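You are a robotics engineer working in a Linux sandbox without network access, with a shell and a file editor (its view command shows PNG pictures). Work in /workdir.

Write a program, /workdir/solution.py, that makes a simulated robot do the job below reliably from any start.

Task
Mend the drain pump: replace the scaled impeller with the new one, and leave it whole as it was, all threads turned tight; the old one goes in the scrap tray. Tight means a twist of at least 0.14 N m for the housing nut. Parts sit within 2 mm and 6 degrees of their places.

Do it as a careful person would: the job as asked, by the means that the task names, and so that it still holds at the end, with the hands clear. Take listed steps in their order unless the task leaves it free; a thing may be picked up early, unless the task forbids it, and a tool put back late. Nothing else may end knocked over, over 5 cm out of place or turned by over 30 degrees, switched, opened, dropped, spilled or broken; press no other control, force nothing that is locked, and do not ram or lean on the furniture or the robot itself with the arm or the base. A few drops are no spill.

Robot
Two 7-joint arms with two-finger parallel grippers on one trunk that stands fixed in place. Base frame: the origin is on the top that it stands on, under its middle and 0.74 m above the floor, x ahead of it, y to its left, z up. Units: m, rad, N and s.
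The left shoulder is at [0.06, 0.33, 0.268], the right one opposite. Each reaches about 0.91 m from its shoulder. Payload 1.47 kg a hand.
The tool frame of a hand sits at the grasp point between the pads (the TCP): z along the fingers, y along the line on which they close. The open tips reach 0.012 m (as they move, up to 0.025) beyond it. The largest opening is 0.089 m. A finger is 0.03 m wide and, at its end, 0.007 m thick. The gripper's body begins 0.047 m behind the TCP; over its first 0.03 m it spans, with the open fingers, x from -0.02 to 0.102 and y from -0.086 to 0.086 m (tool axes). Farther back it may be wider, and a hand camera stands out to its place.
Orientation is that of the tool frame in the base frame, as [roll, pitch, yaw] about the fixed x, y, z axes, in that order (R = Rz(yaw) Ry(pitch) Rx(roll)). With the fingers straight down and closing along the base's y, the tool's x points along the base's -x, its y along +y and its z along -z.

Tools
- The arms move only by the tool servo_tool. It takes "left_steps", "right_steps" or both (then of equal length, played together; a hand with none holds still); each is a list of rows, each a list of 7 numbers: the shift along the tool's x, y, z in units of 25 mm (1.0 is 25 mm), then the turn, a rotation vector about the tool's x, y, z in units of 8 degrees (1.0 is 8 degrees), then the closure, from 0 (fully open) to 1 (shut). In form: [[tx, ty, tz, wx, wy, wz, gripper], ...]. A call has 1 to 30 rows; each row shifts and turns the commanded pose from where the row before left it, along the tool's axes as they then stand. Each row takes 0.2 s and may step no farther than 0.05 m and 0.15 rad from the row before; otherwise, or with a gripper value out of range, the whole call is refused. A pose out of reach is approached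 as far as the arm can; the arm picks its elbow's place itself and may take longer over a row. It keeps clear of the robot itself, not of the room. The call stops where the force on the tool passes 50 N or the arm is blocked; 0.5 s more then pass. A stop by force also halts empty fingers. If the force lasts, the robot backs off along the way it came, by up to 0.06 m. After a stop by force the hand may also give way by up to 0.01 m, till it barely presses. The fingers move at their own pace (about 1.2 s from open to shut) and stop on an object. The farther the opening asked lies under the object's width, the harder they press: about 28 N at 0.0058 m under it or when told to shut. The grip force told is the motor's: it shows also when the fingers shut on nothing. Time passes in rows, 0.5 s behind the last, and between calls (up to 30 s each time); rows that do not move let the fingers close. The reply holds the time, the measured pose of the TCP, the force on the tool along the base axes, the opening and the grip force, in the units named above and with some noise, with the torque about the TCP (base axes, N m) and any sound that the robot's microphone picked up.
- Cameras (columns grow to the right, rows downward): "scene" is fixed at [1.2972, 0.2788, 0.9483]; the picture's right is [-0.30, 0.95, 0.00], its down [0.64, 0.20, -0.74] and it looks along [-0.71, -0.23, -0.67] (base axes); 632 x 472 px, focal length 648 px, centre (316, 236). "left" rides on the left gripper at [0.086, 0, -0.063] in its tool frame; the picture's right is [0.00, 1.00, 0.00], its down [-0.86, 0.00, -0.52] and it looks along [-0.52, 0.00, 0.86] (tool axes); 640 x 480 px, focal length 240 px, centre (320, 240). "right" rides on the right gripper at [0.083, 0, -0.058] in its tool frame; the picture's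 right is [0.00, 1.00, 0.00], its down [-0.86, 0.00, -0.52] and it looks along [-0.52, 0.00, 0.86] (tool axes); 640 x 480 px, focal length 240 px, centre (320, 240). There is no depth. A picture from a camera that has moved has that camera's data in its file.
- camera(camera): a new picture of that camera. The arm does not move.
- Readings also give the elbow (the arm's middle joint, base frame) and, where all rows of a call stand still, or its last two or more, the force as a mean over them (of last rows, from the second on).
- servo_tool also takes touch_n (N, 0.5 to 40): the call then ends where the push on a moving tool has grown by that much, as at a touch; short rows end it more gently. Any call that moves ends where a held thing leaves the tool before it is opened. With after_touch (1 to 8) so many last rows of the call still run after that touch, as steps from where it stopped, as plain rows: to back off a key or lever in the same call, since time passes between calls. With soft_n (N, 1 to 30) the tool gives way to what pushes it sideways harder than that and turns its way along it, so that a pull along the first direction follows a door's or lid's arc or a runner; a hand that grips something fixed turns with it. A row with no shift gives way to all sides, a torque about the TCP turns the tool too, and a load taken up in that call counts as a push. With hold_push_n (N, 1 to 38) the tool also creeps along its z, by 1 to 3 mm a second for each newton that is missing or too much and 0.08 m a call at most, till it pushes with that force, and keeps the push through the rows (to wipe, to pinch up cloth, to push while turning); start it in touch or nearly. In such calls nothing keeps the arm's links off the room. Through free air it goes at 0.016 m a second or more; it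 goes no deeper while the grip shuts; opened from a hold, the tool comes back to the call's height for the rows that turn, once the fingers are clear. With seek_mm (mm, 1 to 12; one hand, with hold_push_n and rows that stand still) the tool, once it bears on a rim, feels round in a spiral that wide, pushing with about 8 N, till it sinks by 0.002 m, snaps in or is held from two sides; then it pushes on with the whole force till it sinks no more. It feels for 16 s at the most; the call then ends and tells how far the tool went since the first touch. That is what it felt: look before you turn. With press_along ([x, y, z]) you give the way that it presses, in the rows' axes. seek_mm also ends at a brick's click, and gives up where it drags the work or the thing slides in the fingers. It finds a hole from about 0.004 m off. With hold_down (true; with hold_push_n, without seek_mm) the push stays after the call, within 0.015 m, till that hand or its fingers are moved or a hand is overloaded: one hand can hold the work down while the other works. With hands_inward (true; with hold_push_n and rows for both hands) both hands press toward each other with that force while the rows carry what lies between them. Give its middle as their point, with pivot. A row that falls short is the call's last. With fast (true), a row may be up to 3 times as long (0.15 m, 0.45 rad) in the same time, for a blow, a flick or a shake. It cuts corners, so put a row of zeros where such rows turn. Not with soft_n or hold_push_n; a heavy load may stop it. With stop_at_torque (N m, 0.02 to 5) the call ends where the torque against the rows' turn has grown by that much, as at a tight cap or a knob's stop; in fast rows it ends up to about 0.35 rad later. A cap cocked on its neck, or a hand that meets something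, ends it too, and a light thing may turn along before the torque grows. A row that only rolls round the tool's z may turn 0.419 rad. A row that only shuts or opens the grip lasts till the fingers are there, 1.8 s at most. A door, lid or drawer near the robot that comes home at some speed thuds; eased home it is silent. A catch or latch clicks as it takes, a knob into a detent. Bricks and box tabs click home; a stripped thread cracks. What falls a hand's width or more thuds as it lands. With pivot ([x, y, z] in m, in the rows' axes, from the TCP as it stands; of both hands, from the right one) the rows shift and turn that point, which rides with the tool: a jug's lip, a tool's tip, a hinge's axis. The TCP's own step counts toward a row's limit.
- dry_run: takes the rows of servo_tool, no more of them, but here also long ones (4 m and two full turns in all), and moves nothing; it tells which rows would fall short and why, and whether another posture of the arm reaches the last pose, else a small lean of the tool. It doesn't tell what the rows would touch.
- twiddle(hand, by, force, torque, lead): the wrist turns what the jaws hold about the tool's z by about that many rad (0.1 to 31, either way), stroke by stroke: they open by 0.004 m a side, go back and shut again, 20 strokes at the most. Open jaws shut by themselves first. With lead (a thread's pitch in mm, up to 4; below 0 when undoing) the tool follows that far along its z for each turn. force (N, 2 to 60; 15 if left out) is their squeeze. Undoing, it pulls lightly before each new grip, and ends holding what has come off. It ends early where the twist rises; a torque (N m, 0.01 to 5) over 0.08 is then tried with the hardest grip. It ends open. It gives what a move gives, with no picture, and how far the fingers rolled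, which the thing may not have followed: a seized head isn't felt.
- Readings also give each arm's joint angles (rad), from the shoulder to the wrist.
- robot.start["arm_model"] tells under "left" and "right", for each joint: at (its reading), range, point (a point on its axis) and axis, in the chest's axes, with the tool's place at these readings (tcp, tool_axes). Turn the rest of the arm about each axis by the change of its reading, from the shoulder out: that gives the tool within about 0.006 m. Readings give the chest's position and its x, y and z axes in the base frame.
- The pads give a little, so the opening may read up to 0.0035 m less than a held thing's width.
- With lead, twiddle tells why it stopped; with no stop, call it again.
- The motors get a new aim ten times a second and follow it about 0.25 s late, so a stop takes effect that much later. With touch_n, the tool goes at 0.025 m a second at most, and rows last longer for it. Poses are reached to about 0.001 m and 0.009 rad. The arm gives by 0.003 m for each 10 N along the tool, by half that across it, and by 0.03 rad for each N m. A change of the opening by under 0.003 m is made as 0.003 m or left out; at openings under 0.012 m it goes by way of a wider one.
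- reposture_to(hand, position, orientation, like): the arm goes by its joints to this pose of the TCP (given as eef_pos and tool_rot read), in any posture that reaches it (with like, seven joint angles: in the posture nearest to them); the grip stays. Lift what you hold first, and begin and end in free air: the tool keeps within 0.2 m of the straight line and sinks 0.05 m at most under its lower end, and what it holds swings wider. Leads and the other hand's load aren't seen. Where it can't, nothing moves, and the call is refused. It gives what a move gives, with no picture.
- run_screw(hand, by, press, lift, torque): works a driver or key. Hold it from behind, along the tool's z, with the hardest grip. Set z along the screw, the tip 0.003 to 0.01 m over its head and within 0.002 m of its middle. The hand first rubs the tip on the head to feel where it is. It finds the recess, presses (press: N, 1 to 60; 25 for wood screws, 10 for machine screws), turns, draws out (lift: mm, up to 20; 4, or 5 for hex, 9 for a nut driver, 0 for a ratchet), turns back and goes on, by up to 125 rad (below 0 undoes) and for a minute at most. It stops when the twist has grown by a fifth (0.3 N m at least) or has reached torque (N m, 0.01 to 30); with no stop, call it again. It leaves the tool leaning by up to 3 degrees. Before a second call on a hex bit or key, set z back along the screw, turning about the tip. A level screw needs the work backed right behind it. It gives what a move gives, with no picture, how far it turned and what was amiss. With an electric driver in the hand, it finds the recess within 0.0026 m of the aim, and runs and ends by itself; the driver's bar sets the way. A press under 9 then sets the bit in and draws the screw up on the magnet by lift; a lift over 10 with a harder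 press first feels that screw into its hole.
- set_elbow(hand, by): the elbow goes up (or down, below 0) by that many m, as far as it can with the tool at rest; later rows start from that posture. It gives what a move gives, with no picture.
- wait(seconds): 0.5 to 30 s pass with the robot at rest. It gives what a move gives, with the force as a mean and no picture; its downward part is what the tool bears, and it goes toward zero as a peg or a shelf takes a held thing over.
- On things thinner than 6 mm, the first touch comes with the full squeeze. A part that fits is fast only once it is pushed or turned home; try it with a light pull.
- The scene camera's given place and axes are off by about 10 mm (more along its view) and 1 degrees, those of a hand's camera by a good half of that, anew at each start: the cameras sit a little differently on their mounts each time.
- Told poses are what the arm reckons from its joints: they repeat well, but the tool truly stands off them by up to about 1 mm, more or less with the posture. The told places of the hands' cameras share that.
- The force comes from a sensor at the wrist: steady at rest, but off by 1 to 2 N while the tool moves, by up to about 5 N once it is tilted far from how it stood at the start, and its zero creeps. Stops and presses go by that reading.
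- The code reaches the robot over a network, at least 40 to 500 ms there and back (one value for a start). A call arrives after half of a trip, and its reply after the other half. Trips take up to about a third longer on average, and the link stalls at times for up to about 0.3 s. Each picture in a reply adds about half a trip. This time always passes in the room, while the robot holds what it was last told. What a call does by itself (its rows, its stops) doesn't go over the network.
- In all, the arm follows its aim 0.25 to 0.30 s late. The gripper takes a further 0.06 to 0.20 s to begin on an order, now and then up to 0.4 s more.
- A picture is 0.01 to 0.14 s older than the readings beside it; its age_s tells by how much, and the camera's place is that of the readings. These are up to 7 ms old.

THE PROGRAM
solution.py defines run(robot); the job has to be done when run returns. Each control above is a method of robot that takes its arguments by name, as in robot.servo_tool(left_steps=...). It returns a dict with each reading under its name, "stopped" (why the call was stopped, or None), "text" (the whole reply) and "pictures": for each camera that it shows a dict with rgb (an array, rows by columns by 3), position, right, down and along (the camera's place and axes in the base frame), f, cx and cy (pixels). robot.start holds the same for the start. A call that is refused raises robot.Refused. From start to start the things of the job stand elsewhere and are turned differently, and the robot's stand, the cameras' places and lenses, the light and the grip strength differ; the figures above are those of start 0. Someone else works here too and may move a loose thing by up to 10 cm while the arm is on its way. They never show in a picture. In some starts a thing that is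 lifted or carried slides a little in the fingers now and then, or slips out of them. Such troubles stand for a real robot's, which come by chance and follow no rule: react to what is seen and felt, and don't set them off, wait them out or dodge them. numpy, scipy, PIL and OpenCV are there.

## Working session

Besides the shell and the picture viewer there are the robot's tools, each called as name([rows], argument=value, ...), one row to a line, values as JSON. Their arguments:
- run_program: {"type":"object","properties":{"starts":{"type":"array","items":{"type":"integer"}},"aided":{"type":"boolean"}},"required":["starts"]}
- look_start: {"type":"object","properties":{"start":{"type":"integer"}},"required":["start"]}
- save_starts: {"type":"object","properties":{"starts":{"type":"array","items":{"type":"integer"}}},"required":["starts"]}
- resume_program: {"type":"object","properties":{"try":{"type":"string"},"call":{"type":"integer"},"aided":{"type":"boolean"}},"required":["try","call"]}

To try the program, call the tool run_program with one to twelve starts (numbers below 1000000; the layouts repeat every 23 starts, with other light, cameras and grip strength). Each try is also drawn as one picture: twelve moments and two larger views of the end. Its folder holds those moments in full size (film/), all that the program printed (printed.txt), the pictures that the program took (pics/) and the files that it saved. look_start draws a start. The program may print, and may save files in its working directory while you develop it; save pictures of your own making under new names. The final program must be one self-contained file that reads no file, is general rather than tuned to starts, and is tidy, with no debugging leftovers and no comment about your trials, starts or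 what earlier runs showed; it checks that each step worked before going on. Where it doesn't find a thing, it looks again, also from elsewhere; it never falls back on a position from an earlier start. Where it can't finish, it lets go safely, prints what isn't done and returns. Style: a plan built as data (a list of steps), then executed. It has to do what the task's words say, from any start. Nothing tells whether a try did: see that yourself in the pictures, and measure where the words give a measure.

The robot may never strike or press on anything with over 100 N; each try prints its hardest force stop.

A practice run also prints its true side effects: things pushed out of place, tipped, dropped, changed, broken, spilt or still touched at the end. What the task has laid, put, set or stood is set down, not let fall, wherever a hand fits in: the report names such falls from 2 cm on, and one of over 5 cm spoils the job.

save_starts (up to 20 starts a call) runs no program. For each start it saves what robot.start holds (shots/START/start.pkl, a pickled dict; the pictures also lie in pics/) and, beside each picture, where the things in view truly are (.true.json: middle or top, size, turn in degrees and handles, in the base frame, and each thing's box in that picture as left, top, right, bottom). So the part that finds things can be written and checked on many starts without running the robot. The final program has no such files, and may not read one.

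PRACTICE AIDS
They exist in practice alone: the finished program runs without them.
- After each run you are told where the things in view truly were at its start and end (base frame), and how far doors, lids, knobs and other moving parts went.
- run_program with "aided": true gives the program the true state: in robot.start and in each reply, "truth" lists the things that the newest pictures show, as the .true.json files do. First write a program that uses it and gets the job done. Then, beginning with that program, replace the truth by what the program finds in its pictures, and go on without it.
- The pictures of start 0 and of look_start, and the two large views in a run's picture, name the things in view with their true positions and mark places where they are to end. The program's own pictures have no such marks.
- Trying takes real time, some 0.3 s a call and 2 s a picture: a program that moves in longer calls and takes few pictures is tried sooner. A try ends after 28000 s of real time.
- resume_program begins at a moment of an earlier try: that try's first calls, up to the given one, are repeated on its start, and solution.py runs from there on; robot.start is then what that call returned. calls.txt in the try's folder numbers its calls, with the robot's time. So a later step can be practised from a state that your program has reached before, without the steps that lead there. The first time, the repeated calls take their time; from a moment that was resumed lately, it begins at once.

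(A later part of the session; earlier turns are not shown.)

run_program(starts=[1,3,4,10,13,15,16,22], aided=true)

```text
start 1: the program ran to its end; ended at 214 s after 116 calls; force stops 0; side effects: none; picture: runs/022_start1/film.png
truly, at the start (base frame, m): new impeller middle [0.167, -0.082, 0.013], turned -46.0 degrees; pump housing middle [0.176, 0.205, 0.085], turned 90.0 degrees; housing nut middle [0.119, 0.205, 0.08], turned 90.0 degrees; housing nut middle [0.194, 0.16, 0.08], turned 90.0 degrees; housing nut middle [0.194, 0.25, 0.08], turned 90.0 degrees; scaled impeller middle [0.17, 0.205, 0.073], turned 90.0 degrees; scrap tray top [0.141, 0.539, 0.004], turned 128.0 degrees; scrap tray middle [0.141, 0.539, 0.013], turned 128.0 degrees
truly, at the end (base frame, m): new impeller middle [0.167, -0.082, 0.013], turned -46.0 degrees; pump housing middle [0.176, 0.205, 0.085], turned 90.0 degrees; housing nut middle [0.119, 0.205, 0.08], turned 90.0 degrees; housing nut middle [0.194, 0.16, 0.08], turned 90.0 degrees; housing nut middle [0.194, 0.25, 0.08], turned 90.0 degrees; scaled impeller middle [0.17, 0.205, 0.073], turned 90.0 degrees; scrap tray top [0.141, 0.539, 0.004], turned 128.0 degrees
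[53 t99 measure the pump]   the right arm falls short
[65 t121 measure the pump]   the right arm falls short
[77 t142 measure the pump]   the right arm falls short
[89 t164 measure the pump]   the right arm falls short
[101 t185 measure the pump]   the right arm falls short
[113 t207 measure the pump]   the right arm falls short
[116 t214 measure the pump] Not done: measure the pump; unscrew the first nut; lay the first nut aside; unscrew the second nut; lay the second nut aside; unscrew the third nut; lay the third nut aside; lift the housing off and lay it aside; put the scaled impeller in the scrap tray; set the new impeller on the shaft; set the housing on the studs; screw the first nut on tight; screw the second nut on tight; screw the third nut on tight; take the hands away
end t 213.6 calls 116 cpu 7

start 3: the program ran to its end; ended at 1412 s after 672 calls; force stops 0; side effects: none; picture: runs/022_start3/film.png
truly, at the start (base frame, m): new impeller middle [0.083, -0.114, 0.013], turned -89.0 degrees; pump housing middle [0.076, 0.155, 0.085], turned 90.0 degrees; housing nut middle [0.019, 0.155, 0.08], turned 90.0 degrees; housing nut middle [0.094, 0.11, 0.08], turned 90.0 degrees; housing nut middle [0.094, 0.2, 0.08], turned 90.0 degrees
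truly, at the end (base frame, m): new impeller middle [0.07, 0.155, 0.073], turned -91.0 degrees; pump housing middle [0.077, 0.155, 0.085], turned 90.0 degrees; housing nut middle [0.019, 0.155, 0.08], turned -50.0 degrees; housing nut middle [0.094, 0.11, 0.08], turned 0.0 degrees; housing nut middle [0.094, 0.2, 0.08], turned 96.0 degrees; scaled impeller middle [0.048, 0.522, 0.017], turned -117.0 degrees; scrap tray top [0.049, 0.523, 0.004], turned 110.0 degrees
[618 t1269 screw the third nut on tight]   the third nut slipped out of the fingers
[671 t1412 take the hands away] The pump is mended.
end t 1411.8 calls 671 cpu 16

start 4: the program ran to its end; ended at 1033 s after 456 calls; force stops 0; side effects: none; picture: runs/022_start4/film.png
truly, at the start (base frame, m): new impeller middle [0.125, -0.571, 0.013], turned -20.0 degrees; pump housing middle [0.076, -0.145, 0.085], turned 90.0 degrees; housing nut middle [0.019, -0.145, 0.08], turned 90.0 degrees; housing nut middle [0.094, -0.19, 0.08], turned 90.0 degrees; housing nut middle [0.094, -0.1, 0.08], turned 90.0 degrees; scrap tray top [0.128, 0.12, 0.004], turned 107.0 degrees
truly, at the end (base frame, m): pump housing middle [0.077, -0.145, 0.085], turned 90.0 degrees; housing nut middle [0.019, -0.145, 0.08], turned -8.0 degrees; housing nut middle [0.094, -0.19, 0.08], turned 107.0 degrees; housing nut middle [0.094, -0.1, 0.08], turned -19.0 degrees; scaled impeller middle [0.13, 0.119, 0.017], turned 105.0 degrees; scrap tray top [0.129, 0.12, 0.004], turned 107.0 degrees
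[456 t1033 take the hands away] The pump is mended.
end t 1032.7 calls 456 cpu 14

start 10: the program ran to its end; ended at 904 s after 375 calls; force stops 0; side effects: none; picture: runs/022_start10/film.png
truly, at the start (base frame, m): new impeller middle [0.081, -0.119, 0.013], turned 38.0 degrees; pump housing middle [0.375, 0.056, 0.085], turned 45.0 degrees; housing nut middle [0.335, 0.096, 0.08], turned 45.0 degrees; housing nut middle [0.356, 0.011, 0.08], turned 45.0 degrees; housing nut middle [0.42, 0.075, 0.08], turned 45.0 degrees; scrap tray top [0.529, 0.383, 0.004], turned 19.0 degrees; leaflet middle [0.213, 0.232, 0.133], turned 45.0 degrees; scrap tray middle [0.529, 0.383, 0.013], turned 19.0 degrees
truly, at the end (base frame, m): new impeller middle [0.371, 0.06, 0.073], turned 165.0 degrees; pump housing middle [0.375, 0.056, 0.085], turned 45.0 degrees; housing nut middle [0.335, 0.096, 0.08], turned -80.0 degrees; housing nut middle [0.356, 0.011, 0.08], turned -65.0 degrees; housing nut middle [0.42, 0.075, 0.08], turned -68.0 degrees; scaled impeller middle [0.528, 0.382, 0.017], turned 105.0 degrees; scrap tray top [0.529, 0.383, 0.004], turned 19.0 degrees
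[375 t904 take the hands away] The pump is mended.
end t 904.4 calls 375 cpu 12

start 13: the program ran to its end; ended at 1333 s after 546 calls; force stops 0; side effects: none; picture: runs/022_start13/film.png
truly, at the start (base frame, m): new impeller middle [0.191, -0.014, 0.013], turned -115.0 degrees; pump housing middle [0.124, -0.155, 0.085], turned -90.0 degrees; housing nut middle [0.181, -0.155, 0.08], turned -90.0 degrees; housing nut middle [0.106, -0.11, 0.08], turned -90.0 degrees; housing nut middle [0.106, -0.2, 0.08], turned -90.0 degrees; scrap tray top [0.2, -0.428, 0.004], turned -85.0 degrees; leaflet middle [0.445, -0.285, 0.133], turned -110.0 degrees; scrap tray middle [0.2, -0.428, 0.013], turned -85.0 degrees
truly, at the end (base frame, m): pump housing middle [0.123, -0.154, 0.085], turned -90.0 degrees; housing nut middle [0.181, -0.155, 0.08], turned 151.0 degrees; housing nut middle [0.106, -0.11, 0.08], turned 125.0 degrees; housing nut middle [0.106, -0.2, 0.08], turned -104.0 degrees; scaled impeller middle [0.199, -0.426, 0.017], turned -123.0 degrees; scrap tray top [0.2, -0.428, 0.004], turned -85.0 degrees; leaflet middle [0.509, 1.01, 0.133], turned -90.0 degrees
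[56 t123 unscrew the first nut]   the fingers met something on their way down to the first nut
[260 t624 lift the housing off and lay it aside]   the housing slipped out of the fingers
[546 t1332 take the hands away] The pump is mended.
end t 1332.5 calls 546 cpu 12

start 15: the program ran to its end; ended at 1227 s after 536 calls; force stops 0; side effects: none; picture: runs/022_start15/film.png
truly, at the start (base frame, m): new impeller middle [0.165, 0.138, 0.013], turned -116.0 degrees; pump housing middle [0.124, -0.155, 0.085], turned -90.0 degrees; housing nut middle [0.181, -0.155, 0.08], turned -90.0 degrees; housing nut middle [0.106, -0.11, 0.08], turned -90.0 degrees; housing nut middle [0.106, -0.2, 0.08], turned -90.0 degrees; scrap tray top [0.188, -0.489, 0.004], turned -74.0 degrees; leaflet middle [0.465, -0.15, 0.133], turned -99.0 degrees; scrap tray middle [0.188, -0.489, 0.013], turned -74.0 degrees
truly, at the end (base frame, m): pump housing middle [0.125, -0.155, 0.085], turned -90.0 degrees; housing nut middle [0.181, -0.155, 0.08], turned -143.0 degrees; housing nut middle [0.106, -0.11, 0.08], turned 160.0 degrees; housing nut middle [0.106, -0.2, 0.08], turned -18.0 degrees; scaled impeller middle [0.189, -0.49, 0.017], turned -132.0 degrees; scrap tray top [0.188, -0.489, 0.004], turned -74.0 degrees; leaflet middle [0.509, 1.01, 0.133], turned -90.0 degrees
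[251 t569 put the scaled impeller in the scrap tray]   the scaled impeller slipped out of the fingers
[279 t624 set the new impeller on the shaft]   the new impeller has been moved
[536 t1227 take the hands away] The pump is mended.
end t 1227.2 calls 536 cpu 14

start 16: the program ran to its end; ended at 1031 s after 377 calls; force stops 0; side effects: none; picture: runs/022_start16/film.png
truly, at the start (base frame, m): new impeller middle [0.276, -0.368, 0.013], turned -143.0 degrees; pump housing middle [0.176, -0.145, 0.085], turned 90.0 degrees; housing nut middle [0.119, -0.145, 0.08], turned 90.0 degrees; housing nut middle [0.194, -0.19, 0.08], turned 90.0 degrees; housing nut middle [0.194, -0.1, 0.08], turned 90.0 degrees; scaled impeller middle [0.17, -0.145, 0.073], turned 90.0 degrees; scrap tray top [0.054, 0.143, 0.004], turned 101.0 degrees
truly, at the end (base frame, m): new impeller middle [0.17, -0.145, 0.073], turned 92.0 degrees; pump housing middle [0.175, -0.145, 0.085], turned 91.0 degrees; housing nut middle [0.119, -0.145, 0.08], turned -70.0 degrees; housing nut middle [0.194, -0.19, 0.08], turned 71.0 degrees; housing nut middle [0.194, -0.1, 0.08], turned 67.0 degrees; scaled impeller middle [0.055, 0.142, 0.017], turned 107.0 degrees; scrap tray top [0.054, 0.143, 0.004], turned 101.0 degrees
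[54 t111 unscrew the first nut]   the fingers met something on their way down to the first nut
[377 t1031 take the hands away] The pump is mended.
end t 1031.0 calls 377 cpu 11

start 22: the program ran to its end; ended at 692 s after 257 calls; force stops 0; side effects: none; picture: runs/022_start22/film.png
truly, at the start (base frame, m): new impeller middle [0.185, -0.042, 0.013], turned 107.0 degrees; pump housing middle [0.375, 0.056, 0.085], turned 45.0 degrees; housing nut middle [0.335, 0.096, 0.08], turned 45.0 degrees; housing nut middle [0.356, 0.011, 0.08], turned 45.0 degrees; housing nut middle [0.42, 0.075, 0.08], turned 45.0 degrees; scrap tray top [0.632, 0.304, 0.004], turned 35.0 degrees; leaflet middle [0.204, 0.223, 0.133], turned 47.0 degrees; scrap tray middle [0.632, 0.304, 0.013], turned 35.0 degrees
truly, at the end (base frame, m): pump housing middle [0.375, 0.057, 0.085], turned 45.0 degrees; housing nut middle [0.335, 0.096, 0.08], turned -25.0 degrees; housing nut middle [0.414, -0.011, 0.01], turned -108.0 degrees; housing nut middle [0.459, -0.056, 0.015], turned -145.0 degrees; scaled impeller middle [0.633, 0.304, 0.017], turned 105.0 degrees; scrap tray top [0.632, 0.304, 0.004], turned 35.0 degrees
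[153 t403 lay the third nut aside]   the third nut slipped out of the fingers
[157 t409 lay the third nut aside]   the third nut is out of reach
[252 t680 screw the second nut on tight]   the second nut is out of reach
[254 t684 screw the second nut on tight]   the second nut is out of reach
[254 t684 screw the second nut on tight]   the second nut is out of reach
[254 t684 screw the second nut on tight]   the second nut is out of reach
[254 t684 screw the second nut on tight]   the second nut is out of reach
[254 t684 screw the second nut on tight]   the second nut is out of reach
[257 t692 screw the second nut on tight] Not done: screw the second nut on tight; screw the third nut on tight; take the hands away
end t 692.0 calls 257 cpu 11
```

```bash
cd /workdir; ls; ls scratch; wc -l src/*.py; cat build.sh; cat solution.py; ps aux | grep -v grep | grep -E "mem|while|sleep" | head
```

```text
__pycache__
build.sh
devlib.py
harness.py
main.py
pics
runs
scratch
shots
solution.py
src
start0
__pycache__
aim.py
ba0.py
ba1.py
c.png
c2.png
crop.py
data.py
dbg.py
dims.py
grid.py
k1.py
k2.py
kin.py
l0.png
l1.png
l1.py
l2.png
l3.png
leaf.py
lg.sh
loct.py
locv.py
m0.png
m1.png
m1.txt
m2.png
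m2.txt
m3.png
m8.png
mock.py
mockall.sh
mont.py
ov.py
ref.py
sv.py
sv2.py
t1.py
t2.py
t3.py
t4.py
tm.py
tq.py
x0.npy
  122 src/a_parts.py
  335 src/b_vision.py
  425 src/c_motion.py
  480 src/d_job.py
 1362 total
#!/bin/sh
cd /workdir && cat src/a_parts.py src/b_vision.py src/c_motion.py $(ls src/d_job.py 2>/dev/null) > main.py && python3 -c "import main"
import os; os.environ['OMP_NUM_THREADS']='1'
import sys; sys.path.insert(0,'/workdir')
import harness
def run(robot): harness.drive(robot,assist=True,hook=harness.offsets)
agent     5017  0.0  0.0   7696  3420 ?        S    23:39   0:00 sleep 20
```

```bash
cd /workdir; cat src/a_parts.py src/b_vision.py
```

```text
"""Mend the drain pump: swap its scaled impeller for the new one and scrap the old one.

Both hand cameras survey the table. The arm that stands better to the pump does the work;
the other one passes an impeller across where the first cannot reach. Lengths are in metres
and angles in radians, in the robot's base frame. The steps are listed in PLAN, at the end.
"""
from dataclasses import dataclass, field

import cv2
import numpy as np
from scipy import ndimage
from scipy.optimize import least_squares
from scipy.spatial.transform import Rotation

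UP = np.array([0.0, 0.0, 1.0])
YAWS = tuple(np.radians(np.arange(0, 360, 15)))


class Trouble(Exception):
    """A step did not work out; it may be tried again."""


class Refusal(Trouble):
    """The robot would not take a call."""


# ---------------------------------------------------------------------------- the pump's parts

@dataclass(frozen=True)
class Kind:
    """The shape of a part that stands on its foot and is gripped by a round neck."""
    radius: float
    height: float
    neck: float       # diameter of the neck
    pinch: float      # height of the fingertips above the foot
    opening: float    # opening of the jaws on their way down
    seat: float       # height of the foot in the assembled pump
    guide: float      # height of the tips of the studs or the shaft that lead it there


NUT = Kind(0.011, 0.029, 0.0215, 0.0205, 0.033, 0.065, 0.080)
HOUSING = Kind(0.076, 0.050, 0.0318, 0.031, 0.052, 0.060, 0.080)
IMPELLER = Kind(0.024, 0.026, 0.0148, 0.015, 0.030, 0.060, 0.076)

STUD_CIRCLE = 0.051
STUD_ANGLES = np.radians([180.0, 62.0, -62.0])    # from the outlet
PITCH = 0.001
THREAD_TURN = 12 * np.pi                          # from the thread's start to the seat
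TIGHT = 0.14
VANE_HEIGHT = 0.013
TRAY_SIZE = (0.10, 0.12)
TRAY_FLOOR = 0.004


@dataclass(eq=False)
class Thing:
    """Something on the table, with the upright cylinder that it fills."""
    name: str
    foot: np.ndarray
    radius: float
    height: float
    yaw: float = 0.0


@dataclass(eq=False)
class Part(Thing):
    """A thing that the job moves."""
    kind: Kind = None
    locator: callable = None
    home: np.ndarray = None      # its foot in the assembled pump
    home_yaw: float = 0.0
    grip_yaws: tuple = YAWS      # yaws of the tool, from its own, at which it may be gripped
    place: str = "pump"          # "pump", "table", "hand", "tray" or "lost"
    turned: float = 0.0          # how far a nut stands up its thread, from the seat


@dataclass
class Posture:
    """A pose of the tool with the joint angles that give it."""
    point: np.ndarray
    axes: np.ndarray
    joints: np.ndarray


@dataclass
class Hold:
    """How a part sits in the jaws."""
    part: Part
    offset: np.ndarray           # its foot, in the tool frame
    yaw: float                   # its yaw less the tool's
    tilt: float                  # the tool's tilt at which it is upright


def wrap(angle, period=2 * np.pi):
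    return (angle + period / 2) % period - period / 2


def heading(yaw):
    return np.stack([np.cos(yaw), np.sin(yaw), np.zeros_like(yaw)], -1)


def at_height(point, z):
    return np.array([point[0], point[1], z])


def apart(a, b):
    return float(np.hypot(a[0] - b[0], a[1] - b[1]))


def pointing_down(yaw, tilt=0.0):
    """Tool axes with the fingers down and the camera towards yaw; tilt raises the camera."""
    return Rotation.from_euler("ZYX", [yaw, -tilt, np.pi]).as_matrix()


def yaw_of(axes):
    return float(np.arctan2(axes[1, 0], axes[0, 0]))


def tilt_of(axes):
    return float(np.arcsin(axes[2, 0]))


# ---------------------------------------------------------------------------- pictures

CELL = 0.004
GRID = np.stack(np.meshgrid(np.arange(-0.5, 1.0, CELL), np.arange(-1.0, 1.0, CELL), [0.0],
                            indexing="ij"), -1)[:, :, 0]
UNDER_ROBOT = np.mgrid[0:0.2:0.01, -0.45:0.45:0.01, 0:1].reshape(3, -1).T
LEAFLET_WIDTH, LEAFLET_DEPTH, LEAFLET_HEIGHT = 0.42, 0.193, 0.265
LEAFLET_LEAN = np.radians(30)


def blur(image, sigma):
    return cv2.GaussianBlur(np.asarray(image, np.float32), (0, 0), sigma)


def ramp(value, zero, one):
    return np.clip((value - zero) / (one - zero), 0, 1)


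def disc(outer, inner=-1.0):
    size = int(np.ceil(outer))
    distance = np.hypot(*np.mgrid[-size:size + 1, -size:size + 1])
    return ((distance <= outer) & (distance > inner)).astype(np.float32)


def ring_mean(image, outer, inner=-1.0, cell=CELL):
    """The mean of a top-down image over a disc or ring round each of its cells."""
    kernel = disc(outer / cell, inner / cell)
    return cv2.filter2D(np.asarray(image, np.float32), -1, kernel / kernel.sum(),
                        borderType=cv2.BORDER_CONSTANT)


def opened(mask, radius):
    kernel = disc(radius).astype(np.uint8)
    return cv2.morphologyEx(mask.astype(np.uint8), cv2.MORPH_OPEN, kernel) > 0


def distance_map(point, points=GRID):
    return np.hypot(points[..., 0] - point[0], points[..., 1] - point[1])


def peak(score, points=GRID):
    index = np.unravel_index(np.argmax(score), score.shape)
    return points[index].copy(), float(score[index])


def patch(centre, half, cell):
    """A level square of points round a centre."""
    steps = np.arange(-round(half / cell), round(half / cell) + 1) * cell
    return centre + np.stack(np.meshgrid(steps, steps, [0.0], indexing="ij"), -1)[:, :, 0]


class View:
    """A hand camera's picture, sorted by colour and tied to the base frame."""

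    def __init__(self, picture, mount, ground=UNDER_ROBOT):
        left, _, right = np.linalg.svd([picture[axis] for axis in ("right", "down", "along")])
        self.told_axes = (left @ right).T
        self.told_eye = np.asarray(picture["position"], float)
        self.focal = picture["f"]
        self.middle = np.array([picture["cx"], picture["cy"]]) - 0.5
        self.mount = mount
        self.rgb = np.asarray(picture["rgb"], np.float32)
        self.sort_colours(ground)

    def sort_colours(self, ground):
        """Rate each pixel against the brown of the table, sampled at the ground points."""
        log = np.log(blur(self.rgb, 0.8) + 3)
        sharp = log[..., 0] - log[..., 1], log[..., 1] - log[..., 2], log[..., 1]
        red, yellow, light = (blur(channel, 1.5) for channel in sharp)
        warm = (red > 0.1) & (red < 0.55) & (yellow > 0.06) & (yellow < 0.65)
        warm &= (red > 0.5 * yellow) & (red < 2 * yellow)
        bare = self.sample(opened(warm, 3), ground) > 0.99
        if bare.sum() > 30:
            usual = [np.median(self.sample(c, ground)[bare]) for c in (yellow - red, light)]
        else:
            usual = [np.median(c[warm]) if warm.any() else 0.0 for c in (yellow - red, light)]
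        yellower, lighter = yellow - red - usual[0], light - usual[1]
        self.brown = warm & (yellower > -0.2) & (yellower / 0.2 + np.maximum(lighter, -0.1) / 0.9 < 0.9)
        self.floor = (yellow > 0.2) & (red > 0) & ~self.brown
        labels, _ = ndimage.label(opened(self.brown, 2))
        self.table = np.isin(labels, labels[opened(self.brown, 7)]) & (labels > 0)
        red, yellow, self.light = sharp[0], sharp[1], sharp[2] - usual[1]
        self.grey = ramp(red, 0.1, 0.03) * ramp(red, -0.3, -0.2) * ramp(yellow, 0.25, 0.15)
        self.pale = self.grey * ramp(self.light, 0.1, 0.5)
        self.red = ramp(red - yellow, 0.2, 0.4)
        self.brass = ramp(yellow - red, 0.1, 0.3) * ramp(self.light, 0.0, 0.4)

    @property
    def eye(self):
        return self.told_eye + self.told_axes @ self.mount[:3]

    def project(self, points, mount=None):
        """Pixels of points; mount is the camera's shift and turn from where it is told to be."""
        mount = self.mount if mount is None else mount
        axes = self.told_axes @ Rotation.from_rotvec(mount[3:]).as_matrix()
        rays = (points - self.told_eye - self.told_axes @ mount[:3]) @ axes
        return rays[..., :2] / np.maximum(rays[..., 2:], 1e-3) * self.focal + self.middle

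    def sample(self, image, points):
        """The image's values where it shows the points; zero outside it."""
        pixels = np.clip(self.project(points), -9, 2000).astype(np.float32)
        values = cv2.remap(np.asarray(image, np.float32), np.atleast_2d(pixels[..., 0]),
                           np.atleast_2d(pixels[..., 1]), cv2.INTER_LINEAR)
        return values.reshape(points.shape[:-1] + image.shape[2:])


# ---------------------------------------------------------------------------- finding things from afar

def map_table(views):
    """How many views show bare table at each cell of the grid."""
    votes = sum(view.sample(view.table, GRID) for view in views)
    against = sum(view.sample(view.floor, GRID) for view in views)
    labels, _ = ndimage.label(opened((votes > 0.5) & (blur(votes, 2) > blur(against, 2)), 3))
    support = np.bincount(labels.ravel(), weights=(votes * (labels > 0)).ravel())
    return votes * (labels == np.argmax(support)) * (labels > 0)


def on_table(table):
    """The cells within the table's outline, whatever stands on them."""
    outline = np.zeros(table.shape, np.uint8)
    cells = cv2.findNonZero((table > 0).astype(np.uint8))
    if cells is not None:
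        cv2.fillConvexPoly(outline, cv2.convexHull(cells), 1)
    return outline > 0


def spot_pump(views, table):
    """The pump shows as three brass blobs on a circle. Gives its middle, a nut's bearing, a score."""
    blobs = 0
    for view in views:
        brass = view.sample(view.brass, GRID + 0.088 * UP)
        blobs = blobs + np.clip(ring_mean(brass, 0.009) - ring_mean(brass, 0.03, 0.02), 0, 1)
    blobs = blur(blobs, 1.0)
    covered = on_table(table) & (ring_mean(table > 0, 0.04) < 0.3)
    best = None, 0.0, 0.0
    for bearing in np.radians(np.arange(0, 120, 4)):
        shifts = np.rint(STUD_CIRCLE / CELL * heading(bearing + np.radians([0, 120, 240]))).astype(int)
        product = np.prod([np.roll(blobs, -shift[:2], (0, 1)) for shift in shifts], 0)
        middle, score = peak(np.cbrt(product) * covered)
        if score > best[2]:
            best = middle, bearing, score
    return best


def tray_score(views):
    return sum(ramp(ring_mean(view.sample(view.red, GRID + 0.018 * UP), 0.06), 0.3, 1.0) for view in views)


def impeller_score(views):
    """The new impeller shows as a pale disc with table all round it."""
    level = GRID + 0.008 * UP
    return sum(ring_mean(view.sample(view.pale, level), 0.019)
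               * ramp(ring_mean(view.sample(view.brown, level), 0.046, 0.034), 0.6, 0.9) for view in views)


def spot_leaflet(table, pump):
    """The middle and yaw of the leaflet's front edge, from the gap that it leaves in the table."""
    bare = blur(table > 0, 1.5)
    along = np.linspace(-1, 1, 20) * (LEAFLET_WIDTH / 2 - 0.015)
    ends = np.array([-1, 1]) * (LEAFLET_WIDTH / 2 + 0.015)
    probes = [(u, v, -1 / 60) for u in along for v in (0.012, 0.06, 0.12)]
    probes += [(u, -0.012, 1 / 40) for u in along] + [(u, v, 1 / 12) for u in ends for v in (0.01, 0.03, 0.05)]
    u, v, weights = np.array(probes).T

    def score(poses):
        x, y, yaw = poses.T[..., None]
        cos, sin = np.cos(yaw), np.sin(yaw)
        cells = [(x + cos * u - sin * v - GRID[0, 0, 0]) / CELL, (y + sin * u + cos * v - GRID[0, 0, 1]) / CELL]
        faces_pump = (pump[1] - y) * cos - (pump[0] - x) * sin < -0.05
        return ndimage.map_coordinates(bare, cells, order=1) @ weights * faces_pump[:, 0]

    borders = GRID[::3, ::3][np.abs(bare[::3, ::3] - 0.5) < 0.4]
    poses = np.array([(x, y, yaw) for x, y, _ in borders for yaw in np.radians(np.arange(0, 360, 6))])
    poses = poses[np.argsort(-np.concatenate([score(some) for some in np.array_split(poses, 20)]))[:20]]
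    for step in (0.008, 0.004, 0.002):
        poses = (poses[:, None] + np.mgrid[-2:3, -2:3, -2:3].reshape(3, -1).T * [step, step, 4 * step]).reshape(-1, 3)
        poses = poses[np.argsort(-score(poses))[:4]]
    return poses[0] if score(poses[:1])[0] > 0.6 else None


# ---------------------------------------------------------------------------- measuring from close by
# Each locator gives the foot and the yaw of an upright thing within an area, or None.

FINE = 0.0004


@dataclass
class Area:
    """Where to look for a foot: within reach of a point and level with it, but not at taken places."""
    middle: np.ndarray
    reach: float
    taken: list = field(default_factory=list)
    yaw: float = None            # the thing's yaw, where that is roughly known

    def points(self, height, margin, cell=FINE):
        return patch(self.middle + height * UP, self.reach + margin, cell)

    def peak(self, score, points):
        allowed = distance_map(self.middle, points) < self.reach
        for place in self.taken:
            allowed &= distance_map(place, points) > 0.015
        return peak(score * allowed, points)


def fine_mean(image, outer, inner=-1.0):
    return ring_mean(image, outer, inner, FINE)


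def rim_step(image, radius):
    """How much brighter a fine top-down image is just inside a circle than just outside it."""
    return fine_mean(image, radius, radius - 0.0016) - fine_mean(image, radius + 0.0016, radius)


def bore_middle(view, near, radius):
    """The middle of a dark bore in a bright level face."""
    for _ in range(3):
        points = patch(near, radius + 0.0025, FINE / 2)
        out = distance_map(near, points) - radius
        value = view.sample(view.rgb[..., :2].mean(-1), points)
        face, bore = np.median(value[(out > 0.0012) & (out < 0.0022)]), value[out < -radius / 2].mean()
        weight = ramp((face - value) / max(face - bore, 1.0), 0.3, 0.7) * (out < 0.002)
        if weight.any():
            near = np.tensordot(weight, points, 2) / weight.sum()
    return near


def locate_nut(view, area):
    points = area.points(NUT.height, 0.012)
    light = view.sample(view.light, points)
    bore = fine_mean(light, 0.0085, 0.0045) - fine_mean(light, 0.0022)
    bright = ramp(fine_mean(ramp(light, 0.0, 0.3), 0.0085, 0.0045), 0.7, 0.95)
    brass = ramp(fine_mean(view.sample(view.brass, points), 0.011, 0.004), 0.0, 0.15)
    top, score = area.peak(bore * bright * (0.3 + 0.7 * brass), points)
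    return (bore_middle(view, top, 0.0027) - NUT.height * UP, 0.0) if score > 0.12 else None


def locate_housing(view, area):
    points = area.points(0.005, 0.07)
    flange = fine_mean(view.sample(view.pale, points), 0.06, 0.04)
    middle, score = area.peak(rim_step(view.sample(view.light, points), 0.063) * ramp(flange, 0.2, 0.5), points)
    if score < 0.1:
        return None
    yaws = np.radians(np.arange(0, 360, 0.5)) if area.yaw is None else area.yaw + np.radians(np.arange(-20, 20, 0.5))
    holes = middle + STUD_CIRCLE * heading(yaws[:, None] + STUD_ANGLES)
    around = holes[..., None, :] + 0.0065 * heading(np.arange(8) * np.pi / 4)
    face = np.sort(view.sample(view.light, around.reshape(len(yaws), -1, 3)).reshape(-1, 3, 8))[..., 1]
    darkness = np.clip(face - view.sample(view.light, holes), 0, 0.8)
    outlet = middle + 0.012 * UP + np.linspace(0.05, 0.074, 7)[:, None] * heading(yaws)[:, None]
    best = np.argmax(darkness.sum(1) + 0.3 * view.sample(view.pale, outlet).mean(1))
    seen = darkness[best] > 0.25
    if seen.sum() < 2:
        return None
    found = np.array([bore_middle(view, hole, 0.0035) for hole in holes[best, seen]])

    def misfit(guess):
        return (guess[:2] + STUD_CIRCLE * heading(guess[2] + STUD_ANGLES[seen])[:, :2] - found[:, :2]).ravel()

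    fit = least_squares(misfit, np.r_[middle[:2], yaws[best]], x_scale=1e-3).x
    return at_height(fit, area.middle[2]), fit[2]


def locate_impeller(view, area):
    points = area.points(0.0015, 0.027)
    pale = view.sample(view.pale, points)
    rim = rim_step(view.sample(view.light, points), IMPELLER.radius) + rim_step(pale, IMPELLER.radius)
    middle, score = area.peak(rim * ramp(fine_mean(pale, 0.023), 0.1, 0.4), points)
    if score < 0.2:
        return None
    pose = np.array([middle[0], middle[1], 0.0])
    for steps in (np.mgrid[0:1, 0:1, 0:60], np.mgrid[-8:9, -8:9, -4:5]):
        poses = pose + steps.reshape(3, -1).T * [0.0002, 0.0002, np.radians(1)]
        pose = poses[np.argmax(vane_score(view, poses, area.middle[2]))]
    return at_height(pose, area.middle[2]), pose[2]


def vane_score(view, poses, level):
    """How well the tops of the six vanes show as bright lines, for rows of x, y and yaw."""
    yaws = poses[:, 2:] + np.repeat(np.arange(6) * np.pi / 3, 8)
    middles = np.c_[poses[:, :2], np.full(len(poses), level + VANE_HEIGHT)]
    tops = middles[:, None] + np.tile(np.linspace(0.011, 0.023, 8), 6)[:, None] * heading(yaws)
    left, top, right = (view.sample(view.light, tops + aside * heading(yaws + np.pi / 2)) for aside in (-0.002, 0, 0.002))
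    return np.clip(top - np.maximum(left, right), -0.1, 0.2).mean(1)


def locate_scaled(view, area):
    """The scaled impeller shows as a mottled disc on an even ground."""
    points = area.points(0.008, 0.036)
    mottled = view.sample(ramp(np.abs(view.light - blur(view.light, 3)), 0.04, 0.15), points)
    middle, score = area.peak(fine_mean(mottled, 0.024) - fine_mean(mottled, 0.035, 0.028), points)
    return (at_height(middle, area.middle[2]), 0.0) if score > 0.25 else None


def locate_tray(view, area):
    cell = 0.001
    points = area.points(0.02, 0.09, cell)
    labels, _ = ndimage.label(opened(view.sample(view.red, points) > 0.5, 2))
    sizes = np.bincount(labels.ravel())[1:] * cell ** 2
    if not (sizes > 0.005).any():
        return None
    middle, sides, _ = cv2.minAreaRect((points[labels == 1 + np.argmax(sizes)][:, :2] / cell).astype(np.float32))
    whole = np.abs(np.sort(sides) * cell - TRAY_SIZE).max() < 0.018
    return (at_height(middle, 0.0) * cell, 0.0) if whole else None


def nut_seats(middle, yaw):
    return at_height(middle, NUT.seat) + STUD_CIRCLE * heading(yaw + STUD_ANGLES)


def calibrate(views, middle, yaw, doubt):
    """Fit the camera's mount, and the pump's middle and outlet yaw, to the nuts in the views.

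    doubt is how far the given middle may be off. Gives the three, or None where they don't fit.
    """
    sightings = []
    for view in views:
        nuts = [locate_nut(view, Area(seat, 0.04)) for seat in nut_seats(middle, yaw)]
        sightings += [(view, index, view.project(nut[0] + NUT.height * UP)) for index, nut in enumerate(nuts) if nut]
    if len(sightings) < 8:
        return None

    def misfit(guess, turn):
        tops = np.roll(nut_seats(guess[6:8], guess[8]), turn, 0) + NUT.height * UP
        seen = [view.project(tops[index], guess[:6]) - pixel for view, index, pixel in sightings]
        return np.concatenate(seen + [guess[:3] * 20, guess[3:6] * 15, (guess[6:8] - middle[:2]) * 0.2 / doubt])

    fits = []
    for turn in range(3):
        start = np.r_[np.zeros(6), middle[:2], yaw + turn * 2 * np.pi / 3]
        fits.append(least_squares(misfit, start, args=(turn,), loss="soft_l1", f_scale=0.5, x_scale=1e-3))
    best = min(fits, key=lambda fit: fit.cost)
    if np.percentile(np.abs(best.fun[:2 * len(sightings)]), 75) > 1.0:
        return None
    return best.x[:6], at_height(best.x[6:8], 0.0), best.x[8]
```

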